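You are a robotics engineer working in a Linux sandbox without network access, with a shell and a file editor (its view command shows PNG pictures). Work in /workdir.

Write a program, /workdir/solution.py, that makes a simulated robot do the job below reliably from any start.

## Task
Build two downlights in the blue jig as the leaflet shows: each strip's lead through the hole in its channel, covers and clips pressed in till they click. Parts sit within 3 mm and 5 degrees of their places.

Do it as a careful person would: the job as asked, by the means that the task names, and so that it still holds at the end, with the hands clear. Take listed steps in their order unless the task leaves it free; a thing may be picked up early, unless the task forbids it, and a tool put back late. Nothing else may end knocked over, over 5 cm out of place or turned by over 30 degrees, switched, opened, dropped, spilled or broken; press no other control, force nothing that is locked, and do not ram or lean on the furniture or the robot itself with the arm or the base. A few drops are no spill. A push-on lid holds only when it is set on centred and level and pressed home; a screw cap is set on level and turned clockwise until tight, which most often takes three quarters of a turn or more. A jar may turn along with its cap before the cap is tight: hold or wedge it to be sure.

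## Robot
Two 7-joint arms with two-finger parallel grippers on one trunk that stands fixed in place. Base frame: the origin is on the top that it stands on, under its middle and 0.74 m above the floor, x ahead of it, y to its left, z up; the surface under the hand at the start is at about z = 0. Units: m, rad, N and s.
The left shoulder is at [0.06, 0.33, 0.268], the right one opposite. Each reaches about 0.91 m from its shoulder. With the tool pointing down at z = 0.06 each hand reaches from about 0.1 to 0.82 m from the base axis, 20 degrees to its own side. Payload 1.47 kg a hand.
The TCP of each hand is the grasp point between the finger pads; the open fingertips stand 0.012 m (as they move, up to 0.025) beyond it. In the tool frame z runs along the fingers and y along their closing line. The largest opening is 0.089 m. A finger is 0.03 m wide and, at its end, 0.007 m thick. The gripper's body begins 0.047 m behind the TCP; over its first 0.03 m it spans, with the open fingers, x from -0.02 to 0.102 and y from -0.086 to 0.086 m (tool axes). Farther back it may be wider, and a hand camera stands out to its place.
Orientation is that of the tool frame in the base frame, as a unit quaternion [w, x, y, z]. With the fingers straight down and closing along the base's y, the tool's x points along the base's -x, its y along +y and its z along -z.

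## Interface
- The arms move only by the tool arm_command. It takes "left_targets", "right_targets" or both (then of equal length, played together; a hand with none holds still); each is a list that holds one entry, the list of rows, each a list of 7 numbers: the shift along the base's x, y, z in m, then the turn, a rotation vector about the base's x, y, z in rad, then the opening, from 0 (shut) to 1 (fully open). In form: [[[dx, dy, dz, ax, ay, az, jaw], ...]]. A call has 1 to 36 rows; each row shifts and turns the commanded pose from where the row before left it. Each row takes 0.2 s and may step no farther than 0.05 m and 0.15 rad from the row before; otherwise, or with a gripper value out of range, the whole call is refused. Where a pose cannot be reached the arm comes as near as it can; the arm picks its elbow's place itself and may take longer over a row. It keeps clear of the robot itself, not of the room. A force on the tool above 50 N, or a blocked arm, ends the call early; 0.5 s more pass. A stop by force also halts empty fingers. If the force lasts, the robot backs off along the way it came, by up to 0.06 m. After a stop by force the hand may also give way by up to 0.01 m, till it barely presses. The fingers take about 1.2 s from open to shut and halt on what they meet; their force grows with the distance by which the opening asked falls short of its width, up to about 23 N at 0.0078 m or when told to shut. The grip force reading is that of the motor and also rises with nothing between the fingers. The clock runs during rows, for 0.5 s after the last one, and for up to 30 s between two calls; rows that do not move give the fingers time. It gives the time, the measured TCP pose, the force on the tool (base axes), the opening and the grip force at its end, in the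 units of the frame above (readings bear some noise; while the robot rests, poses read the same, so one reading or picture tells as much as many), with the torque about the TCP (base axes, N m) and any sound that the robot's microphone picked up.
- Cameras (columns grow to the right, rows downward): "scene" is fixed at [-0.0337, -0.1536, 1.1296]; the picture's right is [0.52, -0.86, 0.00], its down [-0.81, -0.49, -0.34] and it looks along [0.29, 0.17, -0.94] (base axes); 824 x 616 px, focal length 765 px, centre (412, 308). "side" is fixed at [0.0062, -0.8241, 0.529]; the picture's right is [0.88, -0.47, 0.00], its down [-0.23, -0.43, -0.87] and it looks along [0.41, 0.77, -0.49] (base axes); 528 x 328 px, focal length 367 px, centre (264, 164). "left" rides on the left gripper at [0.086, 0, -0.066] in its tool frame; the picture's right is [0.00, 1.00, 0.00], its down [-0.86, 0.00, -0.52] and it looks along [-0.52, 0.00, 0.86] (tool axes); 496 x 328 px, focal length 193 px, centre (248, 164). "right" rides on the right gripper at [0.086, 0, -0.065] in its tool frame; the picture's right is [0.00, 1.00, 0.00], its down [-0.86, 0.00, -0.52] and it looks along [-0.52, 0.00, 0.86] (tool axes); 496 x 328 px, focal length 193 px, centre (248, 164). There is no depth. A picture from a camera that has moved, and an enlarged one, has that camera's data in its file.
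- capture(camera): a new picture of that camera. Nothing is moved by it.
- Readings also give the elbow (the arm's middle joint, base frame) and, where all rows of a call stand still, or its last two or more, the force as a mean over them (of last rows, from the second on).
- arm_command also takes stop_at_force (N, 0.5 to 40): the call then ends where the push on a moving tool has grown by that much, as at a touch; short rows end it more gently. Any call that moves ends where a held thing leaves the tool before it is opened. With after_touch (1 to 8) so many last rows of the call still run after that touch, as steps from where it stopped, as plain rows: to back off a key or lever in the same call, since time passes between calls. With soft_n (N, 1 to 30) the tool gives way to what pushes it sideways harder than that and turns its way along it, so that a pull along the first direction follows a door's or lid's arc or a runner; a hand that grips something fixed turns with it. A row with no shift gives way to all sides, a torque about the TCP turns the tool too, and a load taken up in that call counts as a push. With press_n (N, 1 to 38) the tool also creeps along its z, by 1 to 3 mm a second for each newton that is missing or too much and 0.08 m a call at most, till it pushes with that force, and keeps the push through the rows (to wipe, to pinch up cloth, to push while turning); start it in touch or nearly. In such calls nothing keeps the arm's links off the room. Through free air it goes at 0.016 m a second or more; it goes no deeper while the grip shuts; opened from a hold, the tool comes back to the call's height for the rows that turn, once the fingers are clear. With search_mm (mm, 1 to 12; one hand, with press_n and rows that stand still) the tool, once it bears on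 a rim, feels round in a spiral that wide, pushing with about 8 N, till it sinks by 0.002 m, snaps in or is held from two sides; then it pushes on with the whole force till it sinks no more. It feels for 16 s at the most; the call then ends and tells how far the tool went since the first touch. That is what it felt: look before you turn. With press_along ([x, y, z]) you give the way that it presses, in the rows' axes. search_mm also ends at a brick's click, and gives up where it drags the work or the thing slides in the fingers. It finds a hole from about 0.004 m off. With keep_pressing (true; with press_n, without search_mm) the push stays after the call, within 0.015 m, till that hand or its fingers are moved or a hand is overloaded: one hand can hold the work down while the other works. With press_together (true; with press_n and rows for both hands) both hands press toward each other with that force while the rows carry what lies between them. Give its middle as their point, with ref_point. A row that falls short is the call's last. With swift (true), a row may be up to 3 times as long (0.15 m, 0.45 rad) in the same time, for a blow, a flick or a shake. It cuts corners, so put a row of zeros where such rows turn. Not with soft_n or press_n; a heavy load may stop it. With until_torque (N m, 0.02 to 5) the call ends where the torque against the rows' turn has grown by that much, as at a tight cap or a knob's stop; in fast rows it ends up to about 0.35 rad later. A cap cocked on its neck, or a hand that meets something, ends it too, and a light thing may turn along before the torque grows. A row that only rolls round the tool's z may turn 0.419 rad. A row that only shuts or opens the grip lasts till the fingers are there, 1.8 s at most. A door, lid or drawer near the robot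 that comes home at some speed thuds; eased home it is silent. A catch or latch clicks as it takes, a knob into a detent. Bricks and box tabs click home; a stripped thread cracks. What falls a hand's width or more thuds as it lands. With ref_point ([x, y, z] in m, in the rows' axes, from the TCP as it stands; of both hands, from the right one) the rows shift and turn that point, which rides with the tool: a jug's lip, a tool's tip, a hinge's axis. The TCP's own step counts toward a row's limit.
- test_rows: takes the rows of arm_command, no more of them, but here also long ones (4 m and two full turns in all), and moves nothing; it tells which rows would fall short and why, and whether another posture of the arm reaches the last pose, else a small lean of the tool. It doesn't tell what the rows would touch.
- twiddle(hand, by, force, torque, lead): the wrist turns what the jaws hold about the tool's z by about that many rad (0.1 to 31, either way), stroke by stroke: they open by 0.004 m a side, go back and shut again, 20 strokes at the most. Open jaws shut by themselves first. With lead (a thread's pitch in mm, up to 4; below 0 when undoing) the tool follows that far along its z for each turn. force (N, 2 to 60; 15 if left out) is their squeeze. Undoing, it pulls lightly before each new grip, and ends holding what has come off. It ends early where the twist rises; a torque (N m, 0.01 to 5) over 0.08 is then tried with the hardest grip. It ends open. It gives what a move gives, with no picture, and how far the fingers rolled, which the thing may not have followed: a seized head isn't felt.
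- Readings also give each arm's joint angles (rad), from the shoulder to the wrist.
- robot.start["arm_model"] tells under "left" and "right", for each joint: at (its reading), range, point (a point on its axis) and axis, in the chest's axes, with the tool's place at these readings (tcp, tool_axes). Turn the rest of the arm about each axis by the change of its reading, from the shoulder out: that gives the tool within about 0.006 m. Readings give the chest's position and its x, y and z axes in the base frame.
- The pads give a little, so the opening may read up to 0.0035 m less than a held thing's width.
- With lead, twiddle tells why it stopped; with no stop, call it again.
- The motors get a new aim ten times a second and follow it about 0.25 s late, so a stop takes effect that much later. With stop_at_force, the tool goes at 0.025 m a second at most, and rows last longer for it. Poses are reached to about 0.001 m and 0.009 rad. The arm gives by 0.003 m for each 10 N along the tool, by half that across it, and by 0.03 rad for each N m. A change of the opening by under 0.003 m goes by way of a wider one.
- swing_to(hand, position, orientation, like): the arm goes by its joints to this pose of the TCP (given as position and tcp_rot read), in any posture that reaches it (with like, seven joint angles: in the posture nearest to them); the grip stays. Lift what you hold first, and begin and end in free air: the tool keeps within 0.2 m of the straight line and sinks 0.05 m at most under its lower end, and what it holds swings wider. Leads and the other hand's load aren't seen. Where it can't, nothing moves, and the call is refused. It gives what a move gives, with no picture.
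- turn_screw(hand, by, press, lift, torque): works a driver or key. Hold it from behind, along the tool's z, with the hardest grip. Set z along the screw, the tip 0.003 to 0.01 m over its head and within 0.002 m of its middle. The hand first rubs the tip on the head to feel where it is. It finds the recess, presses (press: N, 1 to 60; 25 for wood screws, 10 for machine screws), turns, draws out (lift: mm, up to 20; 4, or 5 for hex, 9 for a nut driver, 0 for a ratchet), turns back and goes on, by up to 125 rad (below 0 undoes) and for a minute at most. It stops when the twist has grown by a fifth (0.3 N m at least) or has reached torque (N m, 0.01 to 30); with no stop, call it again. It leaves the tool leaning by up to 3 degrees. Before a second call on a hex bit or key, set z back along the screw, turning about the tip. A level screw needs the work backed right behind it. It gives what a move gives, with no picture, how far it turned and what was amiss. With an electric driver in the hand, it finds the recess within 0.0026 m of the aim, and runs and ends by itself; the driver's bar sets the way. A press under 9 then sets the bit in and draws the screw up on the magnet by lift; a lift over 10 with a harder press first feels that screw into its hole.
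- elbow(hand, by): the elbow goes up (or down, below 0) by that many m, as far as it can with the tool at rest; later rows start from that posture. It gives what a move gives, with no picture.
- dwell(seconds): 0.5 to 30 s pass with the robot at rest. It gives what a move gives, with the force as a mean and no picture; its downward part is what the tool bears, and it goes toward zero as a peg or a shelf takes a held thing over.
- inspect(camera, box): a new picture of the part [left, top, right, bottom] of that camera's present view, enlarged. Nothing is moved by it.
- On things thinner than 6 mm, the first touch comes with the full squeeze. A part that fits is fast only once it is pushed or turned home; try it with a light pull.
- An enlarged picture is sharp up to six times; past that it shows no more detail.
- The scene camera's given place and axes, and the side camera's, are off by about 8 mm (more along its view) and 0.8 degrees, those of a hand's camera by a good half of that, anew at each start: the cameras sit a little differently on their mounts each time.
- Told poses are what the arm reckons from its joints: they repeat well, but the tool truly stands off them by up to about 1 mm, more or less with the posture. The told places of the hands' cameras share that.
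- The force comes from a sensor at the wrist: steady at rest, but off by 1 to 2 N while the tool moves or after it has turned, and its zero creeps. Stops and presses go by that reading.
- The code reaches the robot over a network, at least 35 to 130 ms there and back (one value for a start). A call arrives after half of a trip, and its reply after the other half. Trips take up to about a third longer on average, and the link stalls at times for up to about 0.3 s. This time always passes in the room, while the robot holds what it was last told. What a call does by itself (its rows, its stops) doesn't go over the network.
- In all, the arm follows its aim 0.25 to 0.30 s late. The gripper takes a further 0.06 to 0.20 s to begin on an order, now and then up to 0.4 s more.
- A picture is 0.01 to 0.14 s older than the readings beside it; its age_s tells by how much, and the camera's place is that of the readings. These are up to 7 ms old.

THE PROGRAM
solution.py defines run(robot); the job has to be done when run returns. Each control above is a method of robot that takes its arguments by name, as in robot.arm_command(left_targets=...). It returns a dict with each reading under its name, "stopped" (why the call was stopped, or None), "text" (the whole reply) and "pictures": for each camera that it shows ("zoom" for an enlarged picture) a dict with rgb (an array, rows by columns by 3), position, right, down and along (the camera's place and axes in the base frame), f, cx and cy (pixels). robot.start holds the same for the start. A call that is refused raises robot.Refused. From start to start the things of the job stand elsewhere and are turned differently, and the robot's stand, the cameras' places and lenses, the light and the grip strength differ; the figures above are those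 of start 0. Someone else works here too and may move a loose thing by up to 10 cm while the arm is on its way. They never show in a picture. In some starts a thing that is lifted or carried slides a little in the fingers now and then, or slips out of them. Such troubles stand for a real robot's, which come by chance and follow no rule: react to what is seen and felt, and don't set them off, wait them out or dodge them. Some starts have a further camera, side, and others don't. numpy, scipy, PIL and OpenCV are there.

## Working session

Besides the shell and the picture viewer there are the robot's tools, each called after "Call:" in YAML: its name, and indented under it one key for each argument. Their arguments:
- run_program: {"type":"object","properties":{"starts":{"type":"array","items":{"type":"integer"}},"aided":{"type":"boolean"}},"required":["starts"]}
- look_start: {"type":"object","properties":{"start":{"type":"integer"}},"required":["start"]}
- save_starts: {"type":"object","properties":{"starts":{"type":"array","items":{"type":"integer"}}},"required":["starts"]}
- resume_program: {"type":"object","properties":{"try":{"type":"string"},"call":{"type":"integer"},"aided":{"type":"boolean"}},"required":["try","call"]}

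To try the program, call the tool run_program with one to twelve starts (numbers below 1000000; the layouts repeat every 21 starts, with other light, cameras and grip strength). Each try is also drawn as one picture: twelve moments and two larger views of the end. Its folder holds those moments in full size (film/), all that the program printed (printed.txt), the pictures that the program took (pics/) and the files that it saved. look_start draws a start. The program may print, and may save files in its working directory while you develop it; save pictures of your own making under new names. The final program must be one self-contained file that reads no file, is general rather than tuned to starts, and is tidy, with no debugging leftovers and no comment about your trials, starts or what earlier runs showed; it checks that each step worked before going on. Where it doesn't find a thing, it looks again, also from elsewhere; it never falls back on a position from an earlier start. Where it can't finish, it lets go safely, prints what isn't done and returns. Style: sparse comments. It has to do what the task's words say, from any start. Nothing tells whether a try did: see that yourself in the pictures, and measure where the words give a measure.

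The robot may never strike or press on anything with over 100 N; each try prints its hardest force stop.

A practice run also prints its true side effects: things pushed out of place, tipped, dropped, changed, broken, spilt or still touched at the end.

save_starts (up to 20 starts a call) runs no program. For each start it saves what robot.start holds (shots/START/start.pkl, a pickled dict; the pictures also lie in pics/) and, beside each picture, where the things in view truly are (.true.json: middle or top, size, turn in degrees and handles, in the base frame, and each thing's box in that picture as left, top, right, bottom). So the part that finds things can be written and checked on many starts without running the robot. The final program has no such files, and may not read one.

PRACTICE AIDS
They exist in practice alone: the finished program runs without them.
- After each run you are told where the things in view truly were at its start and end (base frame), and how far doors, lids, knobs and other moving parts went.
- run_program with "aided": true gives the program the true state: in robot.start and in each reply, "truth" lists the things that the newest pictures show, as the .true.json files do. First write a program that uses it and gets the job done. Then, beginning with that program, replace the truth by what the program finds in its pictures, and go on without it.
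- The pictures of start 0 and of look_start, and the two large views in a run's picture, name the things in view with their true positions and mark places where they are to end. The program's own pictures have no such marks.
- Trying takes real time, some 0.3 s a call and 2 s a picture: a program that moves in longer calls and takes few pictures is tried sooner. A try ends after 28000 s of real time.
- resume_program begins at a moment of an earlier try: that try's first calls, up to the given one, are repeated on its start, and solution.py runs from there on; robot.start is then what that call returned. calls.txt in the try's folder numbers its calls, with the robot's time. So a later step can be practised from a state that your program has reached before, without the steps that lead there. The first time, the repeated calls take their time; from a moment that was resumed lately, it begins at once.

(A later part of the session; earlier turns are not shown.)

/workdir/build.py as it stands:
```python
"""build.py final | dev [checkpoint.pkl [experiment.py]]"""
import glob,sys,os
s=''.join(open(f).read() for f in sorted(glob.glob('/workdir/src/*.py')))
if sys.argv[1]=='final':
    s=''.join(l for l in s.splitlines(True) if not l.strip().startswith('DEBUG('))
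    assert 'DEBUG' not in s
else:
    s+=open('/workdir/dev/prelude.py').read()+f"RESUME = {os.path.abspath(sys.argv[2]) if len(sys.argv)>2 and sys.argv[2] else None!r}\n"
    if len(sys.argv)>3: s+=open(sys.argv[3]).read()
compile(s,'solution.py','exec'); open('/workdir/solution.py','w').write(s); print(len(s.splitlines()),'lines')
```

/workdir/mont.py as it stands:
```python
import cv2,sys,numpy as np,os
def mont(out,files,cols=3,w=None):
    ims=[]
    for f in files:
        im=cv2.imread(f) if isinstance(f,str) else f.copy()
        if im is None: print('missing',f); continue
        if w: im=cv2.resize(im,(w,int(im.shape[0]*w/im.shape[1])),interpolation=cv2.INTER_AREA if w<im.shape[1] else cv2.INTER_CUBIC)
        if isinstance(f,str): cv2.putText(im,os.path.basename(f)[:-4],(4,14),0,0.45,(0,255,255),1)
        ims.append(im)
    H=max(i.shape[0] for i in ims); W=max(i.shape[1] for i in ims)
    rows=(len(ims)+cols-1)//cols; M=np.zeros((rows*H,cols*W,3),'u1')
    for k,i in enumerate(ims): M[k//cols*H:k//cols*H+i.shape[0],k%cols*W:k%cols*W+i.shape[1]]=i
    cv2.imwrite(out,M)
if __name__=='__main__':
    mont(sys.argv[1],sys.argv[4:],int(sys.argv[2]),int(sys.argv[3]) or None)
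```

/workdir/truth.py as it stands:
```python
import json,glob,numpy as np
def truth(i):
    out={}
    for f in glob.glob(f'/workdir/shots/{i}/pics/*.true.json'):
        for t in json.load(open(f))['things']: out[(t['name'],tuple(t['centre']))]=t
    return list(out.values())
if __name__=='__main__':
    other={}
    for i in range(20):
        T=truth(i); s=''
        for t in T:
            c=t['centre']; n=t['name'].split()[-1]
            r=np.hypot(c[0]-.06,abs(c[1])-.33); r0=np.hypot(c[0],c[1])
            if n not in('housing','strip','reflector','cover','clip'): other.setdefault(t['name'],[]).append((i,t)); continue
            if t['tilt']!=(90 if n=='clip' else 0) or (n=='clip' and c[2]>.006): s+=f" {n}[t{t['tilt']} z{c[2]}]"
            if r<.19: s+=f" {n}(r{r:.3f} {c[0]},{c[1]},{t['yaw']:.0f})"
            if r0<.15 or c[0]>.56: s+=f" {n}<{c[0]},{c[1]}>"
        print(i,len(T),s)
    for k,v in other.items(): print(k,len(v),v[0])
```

```bash
cd /workdir && cat src/c_vision.py src/d_find.py
```

```text
# ---------------------------------------------------------------- pictures and outline fitting

class Picture:
    """One picture with its camera's pose, the gripper's solids that stand in its way, and enlarged details."""

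    def __init__(self, shot, correction, screen):
        self.rgb = np.ascontiguousarray(shot["rgb"], np.uint8)
        self.f, self.middle = shot["f"], np.array([shot["cx"], shot["cy"]]) - 0.5
        self.size = np.array(self.rgb.shape[1::-1])
        self.told, self.correction = camera_pose(shot), correction
        self.screen, self.details = screen, []

    @property
    def T(self):
        return self.told @ self.correction

    @property
    def eye(self):
        return self.T[:3, 3]

    def local(self, points):
        return (points - self.eye) @ self.T[:3, :3]

    def project(self, points):
        c = self.local(points)
        return c[..., :2] * (self.f / np.maximum(c[..., 2:], 0.005)) + self.middle

    def frames(self, uv, border=2):
        return ((uv >= border) & (uv < self.size - 1 - border)).all(-1)

    def shows(self, points):
        points = np.reshape(points, (-1, 3))
        return self.frames(self.project(points)) & ~self.screen.hide(self.eye, points)

    def rays(self, uv):
        d = (np.asarray(uv) - self.middle) / self.f @ self.T[:3, :2].T + self.T[:3, 2]
        return d / np.linalg.norm(d, axis=-1, keepdims=True)

    def ground(self, uv, height=0.0):
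        rays = self.rays(uv)
        return self.eye + rays * (height - self.eye[2]) / np.minimum(rays[..., 2:], -0.01)

    def around(self, points, border):
        """The part of the picture round some points, smoothed."""
        uv = self.project(points)
        low = np.clip(uv.min(0) - border, 0, self.size - 8).astype(int)
        high = np.clip(uv.max(0) + border, low + 8, self.size).astype(int)
        part = copy.copy(self)
        part.rgb = cv2.GaussianBlur(self.rgb[low[1]:high[1], low[0]:high[0]].astype(np.float32), (0, 0), 0.7)
        part.middle, part.size = self.middle - low, high - low
        return part


def camera_pose(shot):
    u, _, v = np.linalg.svd(np.array([shot["right"], shot["down"], shot["along"]]).T)
    return pose(shot["position"], u @ v)


def sample(image, uv):
    uv = np.asarray(uv, np.float32)
    return cv2.remap(image, uv[..., 0], uv[..., 1], cv2.INTER_LINEAR, borderMode=cv2.BORDER_REPLICATE)


def outline_points(shape, T, picture, screen):
    """Visible points along a shape's outlines; their outward normals in the picture, outline and vote."""
    ends, owner = [], []
    for index, (corners, _, sides) in enumerate(shape.outlines):
        world = apply(T, corners)
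        if (sides @ (unit(picture.eye - world[0]) @ T[:3, :3]) < 0.03).any():
            continue
        hull = cv2.convexHull(picture.project(world).astype(np.float32), returnPoints=False).ravel().tolist()
        ends.append(world[[hull, hull[1:] + hull[:1]]])
        owner += [index] * len(hull)
    if not ends:
        return np.empty((0, 3)), np.empty((0, 2)), np.empty(0, int), np.empty(0)
    a, b = np.concatenate(ends, 1)
    run = picture.project(b) - picture.project(a)
    length = np.linalg.norm(run, axis=1) + 1e-9
    count = np.minimum(length / 6 + 0.65, 40).astype(int)
    edge = np.repeat(np.arange(len(a)), count)
    share = (np.arange(len(edge)) - (np.cumsum(count) - count)[edge] + 0.5) / count[edge]
    points = a[edge] + share[:, None] * (b - a)[edge]
    keep = picture.frames(picture.project(points), 3)
    keep[keep] = ~Boxes.join([screen, shape.core.at(T)]).hide(picture.eye, points[keep])
    edge = edge[keep]
    votes = np.maximum(count[edge], 5) ** -0.5
    return points[keep], (run[:, ::-1] * [1, -1] / length[:, None])[edge], np.array(owner)[edge], votes


def nearest_edges(image, uv, normals, colours, reach):
    """Offset along each normal to the best edge within reach pixels, and that edge's contrast."""
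    step = 0.5 if reach < 6 else 1.0
    lag = int(1 / step)
    count = int(reach / step) + 1 + lag
    offsets = np.arange(-count, count + 1) * step
    line = uv[:, None] + offsets[:, None] * normals[:, None]
    aside = 1.2 * normals[:, None, ::-1] * [1, -1]
    profile = (sample(image, line + aside) + sample(image, line - aside)) / 2
    drop = profile[:, :-2 * lag] - profile[:, 2 * lag:]
    contrast = (drop @ colours[:, :, None])[..., 0]
    any_colour = ~colours.any(1)
    contrast[any_colour] = np.abs(drop[any_colour] @ BRIGHT) + 2 * np.abs(drop[any_colour] @ RED)
    offsets = offsets[lag + 1:-lag - 1]
    before, here, after = contrast[:, :-2], contrast[:, 1:-1], contrast[:, 2:]
    peaks = np.maximum(here, 0) * ((here >= before) & (here > after))
    best = np.arange(len(uv)), np.argmax(peaks * np.exp(-0.7 * (offsets / reach) ** 2), 1)
    shift = 0.5 * (before - after)[best] / np.minimum((before - 2 * here + after)[best], -1e-3)
    return offsets[best[1]] + step * np.clip(shift, -1, 1), peaks[best]


class Fit:
    """A fitted pose; support is the share of the visible outline that lies on an edge."""

    def __init__(self, T, firmness, points):
        def share(chosen, least):
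            return sum(hit * vote for hit, vote, _ in chosen) / sum((vote for _, vote, _ in chosen), 1e-9) * min(
                len(chosen) / least, 1)

        self.T, self.firmness, self.count, self.support = T, firmness, len(points), share(points, 25)
        self.belief = min(self.support + 0.2, (self.support + 2 * share([p for p in points if p[2]], 10)) / 3)


def spread(shift, angle):
    """Standard deviations of a pose along and about three axes, from millimetres and degrees."""
    return np.concatenate([np.ones(3) * shift * MM, np.ones(3) * angle * DEG])


LOOSE = spread(20, 20)
STANDING = spread((20, 20, 0.02), (0.02, 0.02, 20))


def fit_pose(shape, guess, pictures, doubt=LOOSE, reach=0.005, others=Boxes.of(), slack=0.0, axes=np.eye(3)):
    """Moves a guessed pose till the shape's outlines lie on the pictures' edges."""
    colours = np.array([colour for _, colour, _ in shape.outlines], np.float32)
    views = []
    corners = apply(guess, shape.corners)
    for picture in pictures:
        if picture.frames(picture.project(corners)).any():
            scale = picture.f / max(picture.local(guess[:3, 3])[2], 0.03)
            screen = Boxes.join([picture.screen, others]).before(picture.eye, guess[:3, 3], shape.radius + reach)
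            views.append((picture.around(corners, 12 + 2.5 * reach * scale), screen, scale))
    T, glare = guess.copy(), 0.2
    stiffness = np.append(1 / doubt, 1 / 0.15) ** 2
    judged = []
    for shrink in (1, 0.7, 0.45, 0.25, 0.12, 0, 0):
        off = np.array([T[:3, 3] - guess[:3, 3], rotvec(T[:3, :3] @ guess[:3, :3].T)]) @ axes
        H, g = np.diag(stiffness), -stiffness * np.append(off, glare - 0.2)
        judged = []
        for picture, screen, scale in views:
            points, normals, owner, votes = outline_points(shape, T, picture, screen)
            if not len(points):
                continue
            pixels = max(reach * shrink * scale, 2.5 + slack * scale)
            miss, contrast = nearest_edges(picture.rgb, picture.project(points), normals, colours[owner], pixels)
            c = picture.local(points)
            across = np.column_stack([normals, -(normals * c[:, :2]).sum(1) / c[:, 2]]) * (picture.f / c[:, 2:])
            across = across @ picture.T[:3, :3].T @ axes
            J = np.column_stack([across, cross((points - T[:3, 3]) @ axes, across), colours[owner].sum(1)])
            miss = miss - glare * J[:, 6]
            trust = np.clip((contrast - 2) / 10, 0, 1)
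            step = np.zeros(7)
            for _ in range(3):
                weight = trust / (1 + ((miss - J @ step) / (0.3 * pixels)) ** 2) ** 2
                own = (J.T * weight) @ J
                step = np.linalg.solve(own + np.diag(stiffness + 0.05 * np.diag(own)), (J.T * weight) @ miss)
            H += own
            g += (J.T * weight) @ miss
            hits = (contrast > 5) & (np.abs(miss) < 1 + slack * scale)
            judged += zip(hits.tolist(), votes.tolist(), (owner < shape.main).tolist())
        step = np.linalg.solve(H, g)
        T, glare = pose(T[:3, 3] + axes @ step[:3], rot(axes @ step[3:6]) @ T[:3, :3]), glare + step[6]
    return Fit(T, H[:6, :6], judged)


class Plan:
    """A grid over the bench, on which pictures are laid out as seen from straight above."""

    def __init__(self, low, high, cell):
        self.low, self.cell = np.array(low[:2], float), cell
        self.size = tuple(np.maximum(np.ceil((np.array(high[:2]) - self.low) / cell), 1).astype(int).tolist())

    def view(self, picture, height=0.0, image=None):
        steps = np.array([EX * self.cell, EY * self.cell, [*self.low, height] - picture.eye])
        lens = np.array([[picture.f, 0, picture.middle[0]], [0, picture.f, picture.middle[1]], [0, 0, 1]])
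        return cv2.warpPerspective(picture.rgb if image is None else image, lens @ (steps @ picture.T[:3, :3]).T,
                                   self.size, flags=cv2.INTER_LINEAR | cv2.WARP_INVERSE_MAP)

    def place(self, cells):
        return self.low + np.asarray(cells) * self.cell

    def cells(self, points):
        return (np.asarray(points)[..., :2] - self.low) / self.cell

    def rectangle(self, contour):
        """Middle, length, width and direction of the least rectangle round a contour."""
        middle, (a, b), angle = cv2.minAreaRect(contour)
        if a < b:
            a, b, angle = b, a, angle + 90
        return self.place(middle), a * self.cell, b * self.cell, angle * DEG


def tidy_mask(mask, close=0, drop=0):
    mask = mask.astype(np.uint8)
    for operation, size in ((cv2.MORPH_CLOSE, close), (cv2.MORPH_OPEN, drop)):
        if size:
            mask = cv2.morphologyEx(mask, operation, cv2.getStructuringElement(cv2.MORPH_ELLIPSE, (size, size)))
    return mask


def blobs(mask):
    return sorted(cv2.findContours(mask, cv2.RETR_EXTERNAL, cv2.CHAIN_APPROX_SIMPLE)[0], key=cv2.contourArea)[::-1]


# ---------------------------------------------------------------- finding things

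def spot_jig(picture):
    """The jig's rough pose from the pattern of its yellow guides, and how well that pattern matched."""
    plan = Plan((0, -0.5), (0.7, 0.6), 0.002)
    r, g, b = cv2.split(cv2.blur(plan.view(picture, 0.037), (3, 3)).astype(np.float32))
    yellow = np.clip((np.minimum(r, g) - b) / (g + 20) * 4 - 1, 0, 1)
    blue = cv2.blur(((b > 1.05 * g) & (b > 1.3 * r)).astype(np.float32), (60, 90)) > 0.3
    guides = np.array([corners.mean(0) for corners, _, _ in JIG.outlines])
    padded, best = np.pad(cv2.GaussianBlur(yellow, (0, 0), 1.5), 70), (None, 0.0)
    for yaw in np.arange(-45, 46) * DEG:
        spots = np.round(apply(turn(EZ, yaw), guides)[:, :2] / plan.cell).astype(int) + 70
        match = sum(padded[v:v + plan.size[1], u:u + plan.size[0]] for u, v in spots) * blue / len(spots)
        _, score, _, cell = cv2.minMaxLoc(match)
        if score > best[1]:
            best = flat(*plan.place(cell), 0, yaw), score
    return best


def solve_mount(pictures, fits):
    """A camera's true place on its mount, and the jig's pose, from the jig as seen from several sides."""
    seen = [inv(picture.T) @ fit.T for picture, fit in zip(pictures, fits)]
    weights = [np.linalg.cholesky(fit.firmness / fit.count).T for fit in fits]

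    def unpack(x):
        return pose(x[:3], rot(x[3:6])), flat(*x[6:8], 0, x[8])

    def misses(x):
        mount, jig = unpack(x)
        errors = [inv(picture.told @ mount @ view) @ jig for picture, view in zip(pictures, seen)]
        return np.ravel([w @ [*e[:3, 3], *rotvec(e[:3, :3])] for w, e in zip(weights, errors)]
                        + [0.1 * x[:6] / spread(6, 0.5)])

    x = np.array([0, 0, 0, 0, 0, 0, *fits[0].T[:2, 3], yaw_of(fits[0].T)])
    for _ in range(4):
        J = np.column_stack([(misses(x + d) - misses(x)) / 1e-5 for d in np.eye(9) * 1e-5])
        x -= np.linalg.lstsq(J, misses(x), rcond=None)[0]
    return unpack(x)


def channels(rgb):
    return cv2.split(cv2.blur(rgb, (3, 3)).astype(np.float32))


def is_mat(r, g, b):
    return (g > 1.15 * r + 1) & (g > 1.06 * b + 1)


def is_red(r, g, b):
    return (r > 1.75 * g + 5) & (r > 1.7 * b + 5)


def mat_corners(picture):
    """The least and greatest x and y at which a picture shows the bench's mat."""
    plan = Plan((-0.3, -1), (1.1, 1.1), 0.004)
    mat = tidy_mask(plan.view(picture, 0, is_mat(*channels(picture.rgb)).astype(np.uint8)), drop=7)
    cells = [blob[:, 0] for blob in blobs(mat) if cv2.contourArea(blob) > 300]
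    return [plan.place(end(np.vstack(cells), 0)) for end in (np.min, np.max)] if cells else []


def solids(things):
    return Boxes.join(thing.boxes for thing in things)


def best_views(shape, T, pictures, count=4):
    corners = apply(T, shape.corners)
    pictures = [next((d for d in p.details if d.frames(d.project(corners)).all()), p) for p in pictures]
    worth = [p.shows(corners).mean() ** 2 * p.f / norm(p.eye - T[:3, 3]) ** 2 for p in pictures]
    return [pictures[i] for i in np.argsort(worth)[::-1][:count] if worth[i] > 0]


def find_furniture(pictures, low, high, former=()):
    """The leaflet, rack, clip holder and cartons, by the colour of the places where no picture shows mat."""
    plan = Plan(low, high, 0.002)
    votes = 0
    for picture in pictures:
        r, g, b = channels(picture.rgb)
        mat = is_mat(r, g, b)
        level = np.median(g[mat]) if mat.any() else 120
        brown = (r > 1.2 * g) & (r < 1.8 * g) & (g > 1.25 * b)
        masks = mat, (np.maximum(r, b) < 0.6 * level) & ~brown, brown, np.minimum(r, b) > 1.1 * level, b > 1.3 * r
        votes = votes + np.array([plan.view(picture, 0, mask.astype(np.uint8)) for mask in masks])
    colour = np.where(votes[0] > 0, 0, votes.argmax(0))
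    dark, brown, white = ([plan.rectangle(c) for c in blobs(tidy_mask(colour == i, 5, 17))] for i in (1, 2, 3))
    found = []
    for shape, patches, size in ((RACK, dark, (0.198, 0.124)), (HOLDER, brown, (0.18, 0.046))):
        guesses = [flat(*middle, 0, angle % math.pi - 90 * DEG) @ pose((x * 0.01, y * 0.01, 0))
                   for middle, *sides, angle in patches if norm(np.subtract(sides, size)) < 0.06
                   for x, y in ((0, 0), *itertools.product(SIDES, SIDES))]
        guesses += [thing.T for thing in former if thing.shape is shape]
        fits = [fit_pose(shape, T, best_views(shape, T, pictures), STANDING, 0.012) for T in guesses]
        for rough in sorted(fits, key=lambda fit: fit.support)[-1:]:
            fit = fit_pose(shape, rough.T, best_views(shape, rough.T, pictures), STANDING)
            found.append(Thing(shape, fit.T, fit.support))
    for middle, length, width, angle in white[:1]:
        if length > 0.35:
            found.append(Thing(LEAFLET, flat(*middle, 0, angle % math.pi - 90 * DEG) @ pose(-EX * width / 2)))
    for patch in blobs(tidy_mask((colour == 2) | (colour == 3), 5, 31)):
        middle, length, width, angle = plan.rectangle(patch)
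        u, v, across, down = cv2.boundingRect(patch)
        if (colour[v:v + down, u:u + across] == 2).mean() > 0.15:
            x, y = length / 2 / MM, width / 2 / MM
            found.append(Thing(Shape("carton", Boxes.of((-x, x, -y, y, 0, 85))), flat(*middle, 0, angle)))
    return found


def bright_bars(picture):
    """Oblong bright patches and holes, as they fall on the bench: middle, length, width, direction."""
    white = cv2.GaussianBlur(cv2.min(picture.rgb[..., 0], picture.rgb[..., 2]), (0, 0), 0.6)
    mat = is_mat(*channels(picture.rgb))
    level = np.median(white[mat]) if mat.any() else 90
    for factor, bridge in ((1.5, 0), (1.75, 0), (1.25, 0), (2.05, 0), (1.15, 9), (1.5, 9)):
        mask = tidy_mask(white > factor * level, bridge)
        for contour in cv2.findContours(mask, cv2.RETR_LIST, cv2.CHAIN_APPROX_SIMPLE)[0]:
            if max(cv2.boundingRect(contour)[2:]) < 50:
                continue
            hull = (picture.ground(cv2.convexHull(contour)[:, 0])[:, :2] / MM).astype(np.float32)
            middle, length, width, angle = Plan((0, 0), (0, 0), MM).rectangle(hull)
            if 0.105 < length < 0.19 and cv2.contourArea(hull) * MM ** 2 > 0.85 * length * (width - 2 * MM):
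                yield middle, length, width, angle


def resting(shape, T, others):
    """The nearest pose in which a part rests flat on the bench or on a plate, or None if there is none near."""
    up = max((T[:3, :3] @ up for up in shape.rests), key=lambda up: up[2])
    T = pose(T[:3, 3], aligning(up, EZ) @ T[:3, :3])
    plates = others.near(T[:3, 3] * [1, 1, 0], MM)
    tops = [top for top in (plates.centre + plates.reach())[:, 2] if top < 0.02]
    drop = shape.boxes.at(T).lowest() - max(tops, default=0)
    return raised(T, -drop) if up[2] > math.cos(25 * DEG) and abs(drop) < 0.008 else None


def settle(shape, guess, pictures, others, reach=0.005, slack=0.0):
    """Fits a part, and holds it to a resting pose unless a free one fits clearly better."""
    free = fit_pose(shape, guess, pictures, LOOSE, reach, others, slack)
    if free.support < 0.3:
        return free
    free = fit_pose(shape, free.T, pictures, LOOSE, 0.002, others, slack)
    rest = resting(shape, free.T, others)
    if rest is None:
        return free
    level = fit_pose(shape, rest, pictures, STANDING, min(reach, 0.004), others, slack)
    body = shape.boxes.at(free.T)
    propped = body.gap(others) < 3 * MM and body.lowest() > shape.boxes.at(rest).lowest() - 1.5 * MM
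    return level if level.support > free.support - (0.05 if propped else 0.2) else free


# What a bar may be: shape, length and range of width in mm, range of height in mm, poses relative to the bar.
BARS = (
    (HOUSING, 122, (22, 35), (38, 75), [pose((0, s * 0.026, -0.048)) for s in SIDES]),
    (HOUSING, 141, (98, 112), (38, 75), [pose(EZ * -0.048)]),
    (REFLECTOR, 119, (22, 36), (5, 70), [pose()]),
    (COVER, 127, (33, 46), (0, 70), [pose()]),
    (STRIP, 112, (11, 19), (15, 85), [pose()]),
    (STRIP, 112, (0, 19), (-5, 70), [turn(EX, s * a * DEG) for s in SIDES for a in (50, 80)]))


def find_parts(pictures, known, inside, former=()):
    """Housings, strips, reflectors and covers that the pictures show, other than the known things."""
    bars = [(norm(bar[0] - picture.eye[:2]), picture, *bar) for picture in pictures for bar in bright_bars(picture)]
    bars.sort(key=lambda bar: bar[0])
    things, doubtful = list(known), []

    def lacking(shape):
        return sum(thing.shape is shape for thing in things) < PARTS[shape]

    def admit(new):
        if (lacking(new.shape) and new.boxes.lowest() > -0.006 and new.boxes.gap(solids(things)) > -0.006
                and not any(thing.holds(new.position) for thing in things)):
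            things.append(new)

    def examine(shape, guesses):
        views, others = best_views(shape, guesses[0], pictures), solids(things)
        fits = [settle(shape, guess, views, others, slack=0.3 * MM) for guess in guesses]
        fit = max(fits, key=lambda fit: fit.belief - 0.2 * (tilt_of(fit.T) > 90 * DEG))
        DEBUG(shape.name, guesses[0][:3, 3], fit, shape.boxes.at(fit.T).gap(others))
        if fit.belief > 0.82:
            admit(Thing(shape, fit.T, fit.belief))
        elif fit.belief > 0.55:
            doubtful.append(Thing(shape, fit.T, fit.belief))

    for old in former:
        if old.shape is not CLIP:
            examine(old.shape, [old.T])
    for shape, size, widths, heights, ways in BARS:
        tried = []
        for _, picture, middle, length, width, angle in bars:
            scale = size * MM / length
            place = picture.eye + scale * ([*middle, 0] - picture.eye)
            repeats = [seen_in for seen_in, spot in tried if norm(spot - place) < 0.015]
            if not (widths[0] <= width * scale / MM < widths[1] and heights[0] < place[2] / MM < heights[1]
                    and lacking(shape) and inside(place) and picture not in repeats and len(repeats) < 3
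                    and not any(thing.holds(place) for thing in things)):
                continue
            tried.append((picture, place))
            examine(shape, [flat(*place, angle) @ way for way in ways])
    for thing in sorted(doubtful, key=lambda thing: -thing.belief):
        admit(thing)
    return things[len(known):]


def red_patches(picture):
    """Red patches of a clip's size, as they fall on the bench: middle, and area in square millimetres."""
    _, _, stats, middles = cv2.connectedComponentsWithStats(tidy_mask(is_red(*channels(picture.rgb)), drop=3))
    for area, place in zip(stats[1:, 4], picture.ground(middles[1:])):
        size = area * (picture.local(place)[2] / picture.f / MM) ** 2
        if 30 < size < 900:
            yield place, size


def red_spots(pictures):
    """Places where the lines of sight to red patches meet, the best attested first."""
    lines = [(index, picture.eye, place - picture.eye, size)
             for index, picture in enumerate(pictures) for place, size in red_patches(picture)]
    spots = []
    while lines:
        view, eye, ray, size = (np.array(column) for column in zip(*lines))
        heights = np.arange(0, 81)[:, None, None] * MM
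        points = eye + ray * (1 - heights / eye[:, 2:])
        spacing = np.linalg.norm(points[:, :, None] - points[:, None], axis=3)
        votes = (np.exp(-(spacing / 0.004) ** 2) * (view[:, None] != view)) @ size * np.sqrt(size)
        level, line = np.unravel_index(votes.argmax(), votes.shape)
        if votes[level, line] < 100:
            break
        close = spacing[level, line] < 0.008
        spots.append(np.average(points[level, close], 0, size[close] ** 2))
        lines = [entry for entry, used in zip(lines, close) if not used]
    return spots


CLIP_TAB = np.array(list(itertools.product((-1.2, 1.2), (-8.5, 0, 8.5), (6, 11, 16)))) * MM
CLIP_STEEL = np.array([*itertools.product((-2.5, 2.5), (-8, 0, 8), (-5, 0)),
                       *itertools.product((0,), (-4.5, 0, 4.5), (-9, -12.5, -16))]) * MM
CLIP_TURNS = np.array([rot(EZ * yaw * DEG) @ rot(EY * pitch * DEG) @ rot(EZ * roll * DEG)
                       for pitch in range(0, 151, 15) for roll in range(0, 180, 15)
                       for yaw in np.arange(0, 360, 10 / max(math.sin(pitch * DEG), 0.01))])


def clip_likeness(poses, pictures, others):
    """For each pose of a clip, how well red and steel colours lie where its tab and blade would."""
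    points = np.vstack([CLIP_TAB, CLIP_STEEL]) @ poses[:, :3, :3].transpose(0, 2, 1) + poses[:, None, :3, 3]
    is_tab = np.arange(points.shape[1]) < len(CLIP_TAB)
    middle, total = points.mean((0, 1)), 0
    for picture in pictures:
        part = picture.around(points[::7].reshape(-1, 3), 8)
        r, g, b = cv2.split(part.rgb + 8)
        red = np.clip((r / g - 1.45) * 3, 0, 1)
        steel = np.clip(1.7 - 9 * np.maximum(np.abs(np.log(r / g) - 0.06), np.abs(np.log(b / g) + 0.03)), 0, 1)
        uv = part.project(points)
        screen = Boxes.join([picture.screen, others]).before(picture.eye, middle, 0.03)
        ground = part.ground(np.indices(red.shape)[::-1, ::4, ::4].reshape(2, -1).T, middle[2])
        hidden = screen.hide(picture.eye, ground).reshape(red[::4, ::4].shape).astype(np.float32)
        match = np.where(is_tab, sample(red + 0.2 * steel, uv), sample(steel + 0.3 * red, uv))
        total = total + (match + (0.5 - match) * sample(hidden, uv / 4)).mean(1)
    buried = (points[..., 2] < -0.002) | (others.near(middle, 0.03).grown(-MM).distances(points.reshape(-1, 3))
                                          == 0).any(0).reshape(points.shape[:2])
    return total / len(pictures) - buried.mean(1)


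def fit_clip(spot, pictures, others):
    """The best fit of a clip whose red tab lies at a spot; its belief also counts the colours."""
    views = best_views(CLIP, pose(spot), pictures, 5)
    if not views:
        return None
    poses = np.tile(pose(), (len(CLIP_TURNS), 1, 1))
    poses[:, :3, :3], poses[:, :3, 3] = CLIP_TURNS, spot - CLIP_TURNS @ CLIP_TAB.mean(0)
    guesses = []
    for T in poses[np.argsort(-clip_likeness(poses, views, others))[:80]]:
        if all(min(apart(T, G)[1], apart(T, G @ HALF_TURN)[1]) > 28 * DEG for G in guesses):
            guesses.append(T)
    fits = [settle(CLIP, T, views, others, 0.003, 0.5 * MM) for T in guesses[:4]]
    for fit in fits:
        fit.belief = (fit.support + 2 * clip_likeness(fit.T[None], views, others)[0]) / 3
    return max(fits, key=lambda fit: fit.belief)


def find_clips(pictures, known, inside):
    things = list(known)
    for spot in red_spots(pictures):
        if sum(thing.shape is CLIP for thing in things) == PARTS[CLIP]:
            break
        taken = any(thing.shape is CLIP and thing.holds(spot, 0.002) for thing in things)
        if inside(spot) and not taken and solids(things).grown(-MM).distances(spot[None]).min() > 0:
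            fit = fit_clip(spot, pictures, solids(things))
            DEBUG("clip", spot, fit, 0)
            if fit and fit.belief > 0.55:
                things.append(Thing(CLIP, fit.T, fit.belief))
    return things[len(known):]
```

```bash
cd /workdir && cat src/f_cell.py src/i_job.py && cat dev/lib.py dev/x_drop.py
```

```text
# ---------------------------------------------------------------- the work cell and what is known of it

def aimed(eye, target, heading):
    """A camera at eye that looks at target, with the top of its picture toward heading."""
    level = rot(EZ * heading) @ np.array([-EY, -EX, -EZ]).T
    return pose(eye, aligning(-EZ, unit(target - eye)) @ level)


class Cell:
    """The robot, the bench and the things on it. Walls stand at the bench's left and far edges."""

    def __init__(self, robot):
        self.robot, self.state = robot, robot.start
        self.random = np.random.default_rng(0)
        self.arms = [Arm(self, name) for name in HANDS]
        feet = [ARM_FOOT.at(pose(arm.chain.shoulder * [1, 1, 0])) for arm in self.arms]
        self.stand = Thing(Shape("stand", Boxes.join([STAND, *feet])), pose())
        links = np.vstack([arm.chain.body(arm.q)[1][:, :2] for arm in self.arms])
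        self.low, self.high = links.min(0) - 0.06, links.max(0) + 0.06
        self.things, self.fitted, self.unseen, self.jig = [self.stand], [], [], None
        self.tried, self.to_check, self.clicked = [], [], False

    def solid(self, *without):
        x, y = self.high / MM + 10
        room = Boxes.of((-2000, 2000, -2000, 2000, -500, 0), (x, x + 500, -2000, 2000, 0, 2000),
                        (-2000, 2000, y, y + 500, 0, 2000), *self.unseen)
        return Boxes.join([room.at(pose(EZ * -1e-4)), self.others(*without)])

    def others(self, *without):
        return solids(thing for thing in self.things if thing not in without)

    def loose(self, shape=None):
        return [t for t in self.things if t.shape in PARTS and t not in self.fitted and shape in (None, t.shape)]

    def missing(self):
        return [shape for shape, count in PARTS.items() if sum(t.shape is shape for t in self.things) < count]

    def shunned(self, arm, T):
        """An added cost for a grasp or a target like one that has been tried before."""
        return sum(1.5 + (arm is by) for by, before in self.tried
                   if norm((T - before)[:3, 3]) < 0.012 and apart(T, before)[1] < 10 * DEG)

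    def inside(self, point):
        return (point[:2] > self.low).all() and (point[:2] < self.high).all()

    def widen(self, picture, doubt):
        for corner in mat_corners(picture):
            self.low, self.high = np.minimum(self.low, corner + doubt), np.maximum(self.high, corner - doubt)

    def choose_rests(self):
        for arm in self.arms:
            space = arm.space(hand_boxes(FULL_OPENING))
            postures = [np.array([arm.side * bearing * DEG * arm.chain.axes[0, 2], -0.6, 0, 2.2, 0, 1.54, 0])
                        for bearing in (45, 35, 25, 15, 5)]
            arm.rest = max(postures, key=lambda q: min(*space.slack(q), 0.004))

    def go_to_view(self, arms, cameras):
        """Brings one of the arms' cameras to the first of some poses that it can take, and returns that arm."""
        hand = hand_boxes(FULL_OPENING)
        spaces = {arm: arm.space(hand) for arm in arms}
        failures = 0
        for camera, arm in itertools.product(cameras, arms):
            T = camera @ inv(arm.mount)
            q = spaces[arm].posture(T) if hand.at(T).gap(spaces[arm].solid, 0.03) > 0.025 else None
            if q is None or q[3] > 2.85:
                continue
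            try:
                arm.other.park()
                arm.swing(q, T)
                arm.grip(FULL_OPENING)
                return arm
            except Setback:
                failures += 1
                if failures == 2:
                    break
        return None

    def overview(self, x, y, height=0.38, aside=(0, 0)):
        """A wide picture of a place from above, or from as near to that as an arm can come; in a list."""
        target = np.array([x, y, 0])
        arms = sorted(self.arms, key=lambda arm: abs(norm(target - arm.chain.shoulder * [1, 1, 0]) - 0.3))
        bearing = math.atan2(y - arms[0].chain.shoulder[1], x - arms[0].chain.shoulder[0])
        shifts = [np.zeros(3)] + [rot(EZ * (bearing + a * DEG)) @ EX * far
                                  for far in (0.06, 0.12, 0.2) for a in (0, 50, -50, 100, -100, 180)]
        cameras = [aimed(target + [*aside, height] + shift, target, heading)
                   for shift in shifts for heading in (bearing / 2, bearing + 1.2, bearing - 1.2)]
        arm = self.go_to_view(arms, cameras)
        return [arm.panorama()] if arm else []

    def tour(self, aside=(0, 0)):
        """Pictures of the whole bench."""
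        pictures = []
        for far, left in ((0, 2), (0, 3), (0, 4), (1, 4), (1, 3), (1, 2), (1, 1), (1, 0), (0, 0), (0, 1)):
            y = np.linspace(self.low[1] + 0.17, self.high[1] - 0.17, 5)[left]
            for picture in self.overview(self.high[0] - 0.26 if far else 0.2, y, aside=aside):
                self.widen(picture, 0.012)
                self.choose_rests()
                pictures.append(picture)
        return pictures

    def calibrate(self, arm):
        """Finds how a hand's camera sits on its mount, by looking at the jig from several sides."""
        pictures, fits = [], []
        for bearing, lean, distance, aside, ahead in (
                (60, 31, 0.24, 0, 0), (0, 10, 0.26, 0.13, 0), (0, 10, 0.26, -0.13, 0), (-60, 31, 0.36, 0, 0.08),
                (-125, 31, 0.22, 0, 0.03), (-150, 20, 0.33, 0, 0.04), (-90, 25, 0.27, 0, 0.03), (25, 25, 0.3, 0, 0.03),
                (-40, 20, 0.25, 0, 0.02)):
            frame = flat(*self.jig.position, bearing * DEG * arm.side)
            target = apply(frame, [ahead, aside * arm.side, 0.03])
            away = frame[:3, :3] @ rot(EY * lean * DEG) @ EZ
            cameras = [aimed(target + away * (distance + more), target, yaw_of(frame)) for more in (0, 0.04)]
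            if len(pictures) < 6 and self.go_to_view([arm], cameras):
                pictures.append(arm.close_up(apply(self.jig.T, ring(-70, 70, -115, 115, 36) * MM)))
        for reach, least in ((0.014, 0.5), (0.006, 0.6), (0.002, 0.7)):
            fits = [(picture, fit_pose(JIG, self.jig.T, [picture], reach=reach)) for picture in pictures]
            fits = [(picture, fit) for picture, fit in fits if fit.support > least]
            if fits:
                arm.correction[:], self.jig.T = solve_mount(*zip(*fits))
        if len(fits) < 3:
            raise Setback(f"the {arm.name} camera could not be calibrated on the jig")

    def explore(self):
        """Learns the bench, the jig, the cameras' mounts and all things. Till then the hands keep high."""
        for shot in self.robot.start["pictures"].values():
            if shot["along"][2] < -0.7:
                self.widen(Picture(shot, pose(), Boxes.of()), 0.03)
        far, low_things = self.high[0] / MM, (-200, 2000, -2000, 2000, 0, 80)
        self.unseen = [low_things, (far - 130, 2000, -2000, 2000, 0, 260), (far - 200, 2000, -2000, 2000, 0, 170)]
        self.choose_rests()
        pictures = self.tour()
        jig, match = max((spot_jig(picture) for picture in pictures), key=lambda spot: spot[1], default=(None, 0))
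        if match < 0.4:
            raise Setback("the jig was not found")
        self.jig = Thing(JIG, jig)
        self.things = [self.stand, self.jig] + find_furniture(pictures, self.low, self.high)
        if any(thing.shape is LEAFLET for thing in self.things):
            self.unseen = [low_things]
        for arm in self.arms[::-1]:
            self.calibrate(arm)
        self.low = self.high = self.jig.position[:2]
        for picture in pictures:
            self.widen(picture, 0.012)
        self.things = [self.stand, self.jig] + find_furniture(pictures, self.low, self.high)
        self.unseen.remove(low_things)
        self.update(pictures, [])

    def update(self, pictures, stale):
        """Forgets the stale things and finds in the pictures whatever is then lacking."""
        racks = {thing.shape: thing for thing in find_furniture(pictures, self.low, self.high, self.things)
                 if thing.shape in (RACK, HOLDER) and thing.belief > 0.5}
        self.things = [t for t in self.things if t not in stale and t.shape not in racks] + list(racks.values())
        DEBUG("update", self, pictures, stale)
        self.things += find_parts(pictures, self.things, self.inside, stale)
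        self.things += find_clips(pictures, self.things, self.inside)

    def look_round(self, point, radius=0.16):
        """Finds the loose parts near a point anew."""
        start = self.random.random() * math.pi
        pictures = [picture for a in start + np.arange(3) * 120 * DEG
                    for picture in self.overview(*point[:2], 0.3, (0.09 * math.cos(a), 0.09 * math.sin(a)))]
        self.update(pictures, [thing for thing in self.loose() if norm((thing.position - point)[:2]) < radius
                               and sum(picture.shows(thing.boxes.corners()).mean() for picture in pictures) > 1.5])

    def look_everywhere(self):
        self.update(self.tour(self.random.uniform(-0.06, 0.06, 2)), self.loose())


# ---------------------------------------------------------------- the job

DETOUR = 2.5


def sits_on(thing, seat):
    offset = (inv(seat.T) @ thing.T)[:3, 3]
    angle = min(apart(thing.T @ twin, seat.T)[1] for twin in TWINS)
    return norm(offset[:2]) < 0.0032 and -0.005 < offset[2] < 0.003 and angle < (15 if thing.shape is CLIP else 6) * DEG


class Fitter:
    """Does the steps of the leaflet in their order."""

    def __init__(self, cell):
        self.cell = cell
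        self.open_seats, self.pressed = {}, []

    def carry(self, thing, targets, firm=False, limit=math.inf):
        """Brings a thing to one of the targets with one hand; tells whether there was a way."""
        visit = Planner(self.cell, thing).move(targets, firm, limit)
        if visit:
            pick_up(thing, visit)
            set_down(visit.arm, thing, targets)
        return bool(visit)

    def pass_on(self, thing, targets):
        """Brings a thing to one of the targets from hand to hand; tells whether there was a way."""
        planner = Planner(self.cell, thing)
        visit = planner.pick(lambda arm, grasp: planner.meeting(arm, inv(grasp.tool), grasp.width, targets),
                             limit=3 if thing.shape is CLIP else 9)
        if visit:
            pick_up(thing, visit)
            hand_over(visit.arm, thing, targets)
            set_down(visit.arm.other, thing, targets)
        return bool(visit)

    def set_aside(self, thing, spots=()):
        """Moves a thing to where it rests the right way up with room round it, or else just into the clear."""
        planner = Planner(self.cell, thing)
        visit = planner.pick()
        if visit:
            spots = spots or planner.parking()
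            if not (self.carry(thing, spots, limit=visit.cost + DETOUR) or self.pass_on(thing, spots)):
                pick_up(thing, visit)
                lay_down(visit.arm)
        return bool(visit)

    def forward(self, thing, ease):
        """Brings a thing to an open seat, or to where it can be gripped for that; ease is its cheapest pick's cost."""
        seats = self.open_seats[thing.shape]
        if self.carry(thing, seats, True, ease + DETOUR):
            return True
        on_its_side = thing.shape is STRIP and tilt_of(thing.T) > 40 * DEG
        spots = [] if on_its_side else Planner(self.cell, thing).parking(seats)
        return (not spots and self.pass_on(thing, seats)) or self.set_aside(thing, spots)

    def in_the_way(self, shape):
        """Loose things that lie over the open seats, or that the housings would shut in; the highest first."""
        room = Boxes.join(shape.boxes.at(seat.T) for seat in self.open_seats[shape])
        for thing in sorted(self.cell.loose(), key=lambda thing: -thing.position[2]):
            gap = thing.boxes.gap(room.swept(EZ * 0.05), 0.07)
            if gap < 0.006 or (shape is HOUSING and thing.shape is not HOUSING and gap < 0.06
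                               and not Planner(self.cell, thing, room.swept(EZ * 0.02)).pick(limit=3)):
                yield thing

    def secure(self, thing, seat):
        """Counts a thing on its seat as fitted, after pressing it if it has yet to click."""
        cell = self.cell
        if thing.shape in SNAPPING and not cell.clicked:
            cell.to_check = [thing.position]
            self.pressed.append(seat)
            press(cell, thing)
            if not cell.clicked:
                raise Setback(f"the {thing.shape.name} did not click")
            cell.to_check = []
        cell.clicked = False
        cell.fitted.append(thing)
        self.open_seats[thing.shape].remove(seat)

    def advance(self, shape):
        """Does the next thing toward fitting a part of that shape."""
        cell, seats = self.cell, self.open_seats[shape]
        for thing, seat in itertools.product(cell.loose(shape), seats):
            if sits_on(thing, seat) and (cell.clicked or self.pressed.count(seat) < 2):
                return self.secure(thing, seat)
        candidates = cell.loose(shape)
        for thing in self.in_the_way(shape):
            if thing.shape is shape and Planner(cell, thing).pick():
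                candidates = [thing]
                break
            if self.set_aside(thing):
                return None
        ease = {thing: visit.cost for thing in candidates for visit in [Planner(cell, thing).pick()] if visit}
        if any(self.forward(thing, ease[thing]) for thing in sorted(ease, key=ease.get)):
            return None
        near = solids(candidates)
        for thing in sorted(cell.loose(), key=lambda thing: thing.boxes.gap(near, 0.04)):
            if thing not in candidates and thing.boxes.gap(near, 0.04) < 0.03 and self.set_aside(thing):
                return None
        cell.to_check = [thing.position for thing in candidates]
        raise Setback(f"no {shape.name} can be taken")

    def free_hands(self):
        """Draws both hands back and lays down what they hold."""
        arms = sorted(self.cell.arms, key=lambda arm: arm.load is not None)
        for arm in arms:
            if arm.hover is not None and apart(arm.pose, arm.hover)[0] > 0.005:
                arm.glide(arm.hover, 0.005, stop_at_force=2 * BUMP)
        for arm in arms:
            if arm.jaw == 0:
                arm.call(self.cell.robot.dwell, seconds=1)
                if arm.opening > 0.0007:
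                    lay_down(arm)

    def take_stock(self, shape):
        """Looks at the places where something may have changed, and everywhere if a part is missing then."""
        cell, seen = self.cell, []
        while cell.to_check:
            point = cell.to_check.pop()
            if all(norm((point - other)[:2]) > 0.08 for other in seen):
                seen.append(point)
                cell.look_round(point)
        if cell.missing() and (seen or not cell.loose(shape)):
            cell.look_everywhere()

    def fit_all(self, shape):
        cell = self.cell
        bases = [cell.jig] if shape is HOUSING else [thing for thing in cell.fitted if thing.shape is HOUSING]
        seats = self.open_seats.setdefault(
            shape, [Target(base, pose(np.array(SEATS[shape]) * [s, s, 1] * MM)) for base in bases for s in SIDES])
        for _ in range(30):
            if not seats:
                break
            DEBUG("checkpoint", self)
            try:
                self.free_hands()
                self.take_stock(shape)
                self.advance(shape)
            except (Setback, cell.robot.Refused) as setback:
                print(f"Trying again: {setback}.")
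                DEBUG("SETBACK", setback)
        return not seats

    def build(self):
        self.cell.explore()
        DEBUG("explored", self.cell)
        for shape in PARTS:
            if not self.fit_all(shape):
                raise Setback(f"a {shape.name} could not be fitted")

    def leave(self):
        """Lets go of everything and takes the hands clear."""
        for step in 2 * [self.free_hands, *(arm.park for arm in self.cell.arms)]:
            with contextlib.suppress(Setback, self.cell.robot.Refused):
                step()

    def undone(self):
        counts = {shape: count - sum(t.shape is shape for t in self.cell.fitted) for shape, count in PARTS.items()}
        return [f"{count} x {shape.name}" for shape, count in counts.items() if count]


def run(robot):
    fitter = Fitter(Cell(robot))
    try:
        fitter.build()
    except (Setback, robot.Refused) as trouble:
        print(f"Stopped: {trouble}.")
    finally:
        fitter.leave()
        print(f"Not fitted: {', '.join(fitter.undone())}." if fitter.undone() else "Both downlights are built.")
import glob,pickle,sys,time
sys.path.insert(0,'/workdir')
for _f in sorted(glob.glob('/workdir/src/*.py')): exec(compile(open(_f).read(),_f,'exec'))
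from mont import mont
from truth import truth
np.set_printoptions(precision=4,suppress=True,linewidth=170,legacy="1.25")
def START(i): return pickle.load(open(f'/workdir/shots/{i}/start.pkl','rb'))
def DATA(s): return pickle.load(open(f'/workdir/runs/005_start{s}/data.pkl','rb'))
S5=[21,23,25,26,27,28,30,32,33,36,37,38]
def screen(d): return Boxes.join([palm_boxes(.089),finger_boxes(.089)]).at(d['tool'])
def stitched(s):
    CAL=pickle.load(open('/workdir/dev/cal5.pkl','rb'))[s]; D=[d for d in DATA(s) if d['tag']=='survey']; out=[]
    for i in range(0,len(D),4):
        t=[d['shot'] for d in D[i:i+4]]
        sh=dict(t[0],rgb=np.vstack([np.hstack([t[0]['rgb'],t[1]['rgb']]),np.hstack([t[2]['rgb'],t[3]['rgb']])]))
        p=Picture(sh,CAL[D[i]['hand']],screen(D[i])); p.d=D[i]; out.append(p)
    return out,CAL['jigleft']
def DEBUG(*a): pass
def draw(p,things,box=False):
    im=np.clip(p.rgb,0,255).astype('u1')[...,::-1].copy()
    for t in things:
        if box or not t.shape.outlines:
            for c in t.boxes.corners().reshape(-1,8,3):
                if (p.local(c)[:,2]>0.01).all():
                    u=(p.project(c)*16).astype(int)
                    for i in range(8):
                        for k in (1,2,4):
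                            if not i&k: cv2.line(im,tuple(u[i].tolist()),tuple(u[i|k].tolist()),(0,255,255),1,cv2.LINE_AA,4)
        else:
            for u in p.project(outline_points(t.shape,t.T,p,p.screen)[0]): cv2.circle(im,(int(u[0]*16),int(u[1]*16)),10,(255,0,255),-1,cv2.LINE_AA,4)
    return im
def centre(t): c=t.shape.corners; return apply(t.T,(c.min(0)+c.max(0))/2)
def alltruth(s):
    T={}
    for d in DATA(s):
        for t in d['truth'] or []: T[(t['name'],tuple(np.round(t['centre'],2)))]=t
    return list(T.values())
def crop(p,pts,things=(),w=480,border=15,box=False):
    q=p.around(np.array(pts),border); lo=(p.middle-q.middle).round().astype(int); k=w/max(q.size)
    q.rgb=cv2.resize(p.rgb[lo[1]:lo[1]+q.size[1],lo[0]:lo[0]+q.size[0]],None,fx=k,fy=k,interpolation=cv2.INTER_CUBIC); q.f=p.f*k; q.middle=(q.middle+.5)*k-.5; q.size=np.array(q.rgb.shape[1::-1])
    return draw(q,things,box)
_p=open('/workdir/dev/prelude.py').read(); exec(_p[_p.index('_SH ='):_p.index('_CELL = ')])
def LD(run,n,robot=None): return _load(f'/workdir/runs/{run}/d/{n}.pkl',robot)
def shown(run,n,w=480,border=25,guess=False):
    d=LD(run,n); t=Thing(d['shape'],d['guess' if guess else 'T']); im=crop(d['picture'],t.boxes.corners(),[t],w,border)
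    cv2.putText(im,f"{run[-8:]} #{n} {d['tag']}",(3,14),0,.5,(0,255,255),1); return im
def sheet(ims,out,cols=3):
    H=max(i.shape[0] for i in ims); W_=max(i.shape[1] for i in ims); rows=-(-len(ims)//cols); S=np.zeros((rows*H,cols*W_,3),'u1')
    for k,i in enumerate(ims): S[k//cols*H:k//cols*H+i.shape[0],k%cols*W_:k%cols*W_+i.shape[1]]=i
    cv2.imwrite(out,S)
def warp(p,point,span=.06,n=600):
    """picture re-centred and re-scaled about a world point (same camera axes)"""
    q=copy.copy(p); z=p.local(point)[2]; q.f=n*z/span; k=q.f/p.f; u=p.project(point)
    q.rgb=cv2.warpAffine(p.rgb,np.array([[k,0,n/2-k*u[0]],[0,k,n/2-k*u[1]]]),(n,n),flags=cv2.INTER_CUBIC); q.middle=k*(p.middle-u)+n/2; q.size=np.array([n,n]); return q

def surveys():
    import os
    for s in S5: yield f'005_start{s}',stitched(s)[0],*pickle.load(open('/workdir/dev/worlds.pkl','rb'))[s][:2]
    for f in sorted(glob.glob('/workdir/runs/*/d/1.pkl')):
        run=f.split('/')[-3]
        try: d=LD(run,1)
        except Exception: continue
        if len(d.get('pictures',()))>=8: yield run,d['pictures'],d['low'],d['high']
def _set(s,d):
    if 'T' in d: d['correction']=inv(d['told'])@d.pop('T')
    d.setdefault('details',[]); s.__dict__.update(d)
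Picture.__setstate__=_set
def EXPERIMENT(fitter):
    pass
def _drops(robot):
    fitter = Fitter(Cell(robot)); cell = _CELL[0] = fitter.cell
    rng = np.random.default_rng(int(abs(robot.start["left_position"][0]) * 1e6))
    cell.explore(); DEBUG("explored", cell)
    shapes = [STRIP, REFLECTOR, COVER] * 4
    if rng.random() < 0.3: shapes = [HOUSING, HOUSING] + shapes[:9]
    else: fitter.fit_all(HOUSING)
    k = 0
    for i, shape in enumerate(shapes):
        try:
            fitter.free_hands()
            picks = [(v.cost, j, t, v) for j, t in enumerate(cell.loose(shape)) for v in [Planner(cell, t).pick(firm=True)] if v]
            if not picks: continue
            _, _, thing, visit = min(picks)
            pick_up(thing, visit); arm = visit.arm
            for _ in range(300):
                if i % 2 == 0 or shape is HOUSING: p = cell.jig.position + rng.uniform(-1, 1, 3) * [0.09, 0.14, 0]
                else: p = rng.choice([t.position for t in cell.things[2:] if t.shape in PARTS or t.shape in (RACK, HOLDER)]) + rng.uniform(-1, 1, 3) * [0.08, 0.08, 0]
                roll = rng.choice([0, 0, 45, 70, 88, 100]) * rng.choice([-1, 1]) * (shape is not HOUSING)
                T = flat(p[0], p[1], 0, rng.uniform(0, 6.28)) @ turn(EX, roll * DEG) @ inv(arm.load.T)
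                T = raised(T, 0.135 - arm.hand().at(T).lowest())
                space = arm.space(arm.hand(), arm.other.q)
                q = space.posture(T) if arm.hand().at(T).gap(space.solid, 0.04) > 0.035 and cell.inside(p - 0.12) else None
                if q is not None: break
            arm.swing(q, T)
            p = (arm.pose @ arm.load.T)[:3, 3]
            let_go(arm, 0.08)
        except Setback as e:
            log("setback", e)
            if not cell.to_check: continue
            p = cell.to_check[-1]
        start = rng.random() * math.pi; pictures, truth = [], []
        for a in start + np.arange(3) * 120 * DEG:
            pictures += cell.overview(*p[:2], 0.3, (0.09 * math.cos(a), 0.09 * math.sin(a)))
        arm = max(cell.arms, key=lambda arm: np.abs(arm.q - arm.rest).max())
        truth = robot.inspect(camera=arm.name, box=[124, 82, 372, 246]).get("truth")
        k += 1
        _dump(dict(things=cell.things, low=cell.low, high=cell.high, pictures=pictures, point=p, shape=shape, truth=truth), f"d/drop{k}.pkl")
_run = _drops
```

```bash
cd /workdir && python3 build.py final && wc solution.py && ls runs/015_start43/d runs/015_start46/d runs/015_start48/d runs/015_start55/d | tr '\n' ' ' | cut -c1-1500; df -h . | tail -1; du -sh runs
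```

```text
2030 lines
 2030 12304 98383 solution.py
runs/015_start43/d: 1.pkl 10.pkl 11.pkl 12.pkl 13.pkl 14.pkl 15.pkl 16.pkl 17.pkl 18.pkl 19.pkl 2.pkl 20.pkl 21.pkl 22.pkl 23.pkl 24.pkl 25.pkl 26.pkl 27.pkl 28.pkl 29.pkl 3.pkl 30.pkl 31.pkl 32.pkl 33.pkl 34.pkl 35.pkl 36.pkl 37.pkl 38.pkl 39.pkl 4.pkl 40.pkl 41.pkl 42.pkl 43.pkl 44.pkl 45.pkl 46.pkl 47.pkl 48.pkl 49.pkl 5.pkl 50.pkl 51.pkl 52.pkl 53.pkl 54.pkl 55.pkl 56.pkl 57.pkl 58.pkl 6.pkl 7.pkl 8.pkl 9.pkl ck117.pkl ck139.pkl ck189.pkl ck212.pkl drop1.pkl drop10.pkl drop11.pkl drop12.pkl drop2.pkl drop3.pkl drop4.pkl drop5.pkl drop6.pkl drop7.pkl drop8.pkl drop9.pkl  runs/015_start46/d: 1.pkl 10.pkl 11.pkl 12.pkl 13.pkl 14.pkl 15.pkl 16.pkl 17.pkl 18.pkl 19.pkl 2.pkl 20.pkl 21.pkl 22.pkl 23.pkl 24.pkl 25.pkl 26.pkl 27.pkl 28.pkl 3.pkl 4.pkl 5.pkl 6.pkl 7.pkl 8.pkl 9.pkl drop1.pkl drop10.pkl drop11.pkl drop2.pkl drop3.pkl drop4.pkl drop5.pkl drop6.pkl drop7.pkl drop8.pkl drop9.pkl  runs/015_start48/d: 1.pkl 10.pkl 11.pkl 12.pkl 13.pkl 14.pkl 15.pkl 16.pkl 17.pkl 18.pkl 19.pkl 2.pkl 20.pkl 21.pkl 22.pkl 23.pkl 24.pkl 25.pkl 26.pkl 27.pkl 28.pkl 29.pkl 3.pkl 30.pkl 31.pkl 32.pkl 33.pkl 34.pkl 35.pkl 36.pkl 37.pkl 38.pkl 39.pkl 4.pkl 40.pkl 41.pkl 42.pkl 43.pkl 44.pkl 45.pkl 46.pkl 47.pkl 48.pkl 49.pkl 5.pkl 50.pkl 51.pkl 52.pkl 53.pkl 54.pkl 55.pkl 56.pkl 57.pkl 58.pkl 6.pkl 7.pkl 8.pkl 9.pkl ck132.pkl ck158.pkl ck210.pkl ck233.pkl ck256.pkl drop1.pkl drop10.pkl drop11.pkl drop2.pkl drop3.pkl drop4.pkl drop5.pkl drop6.pkl drop7.pkl drop8.pkl drop9.pkl  runs/015_start55/d:
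/dev/vda        252G  7.9G   74G  10% /
6.4G	runs
```

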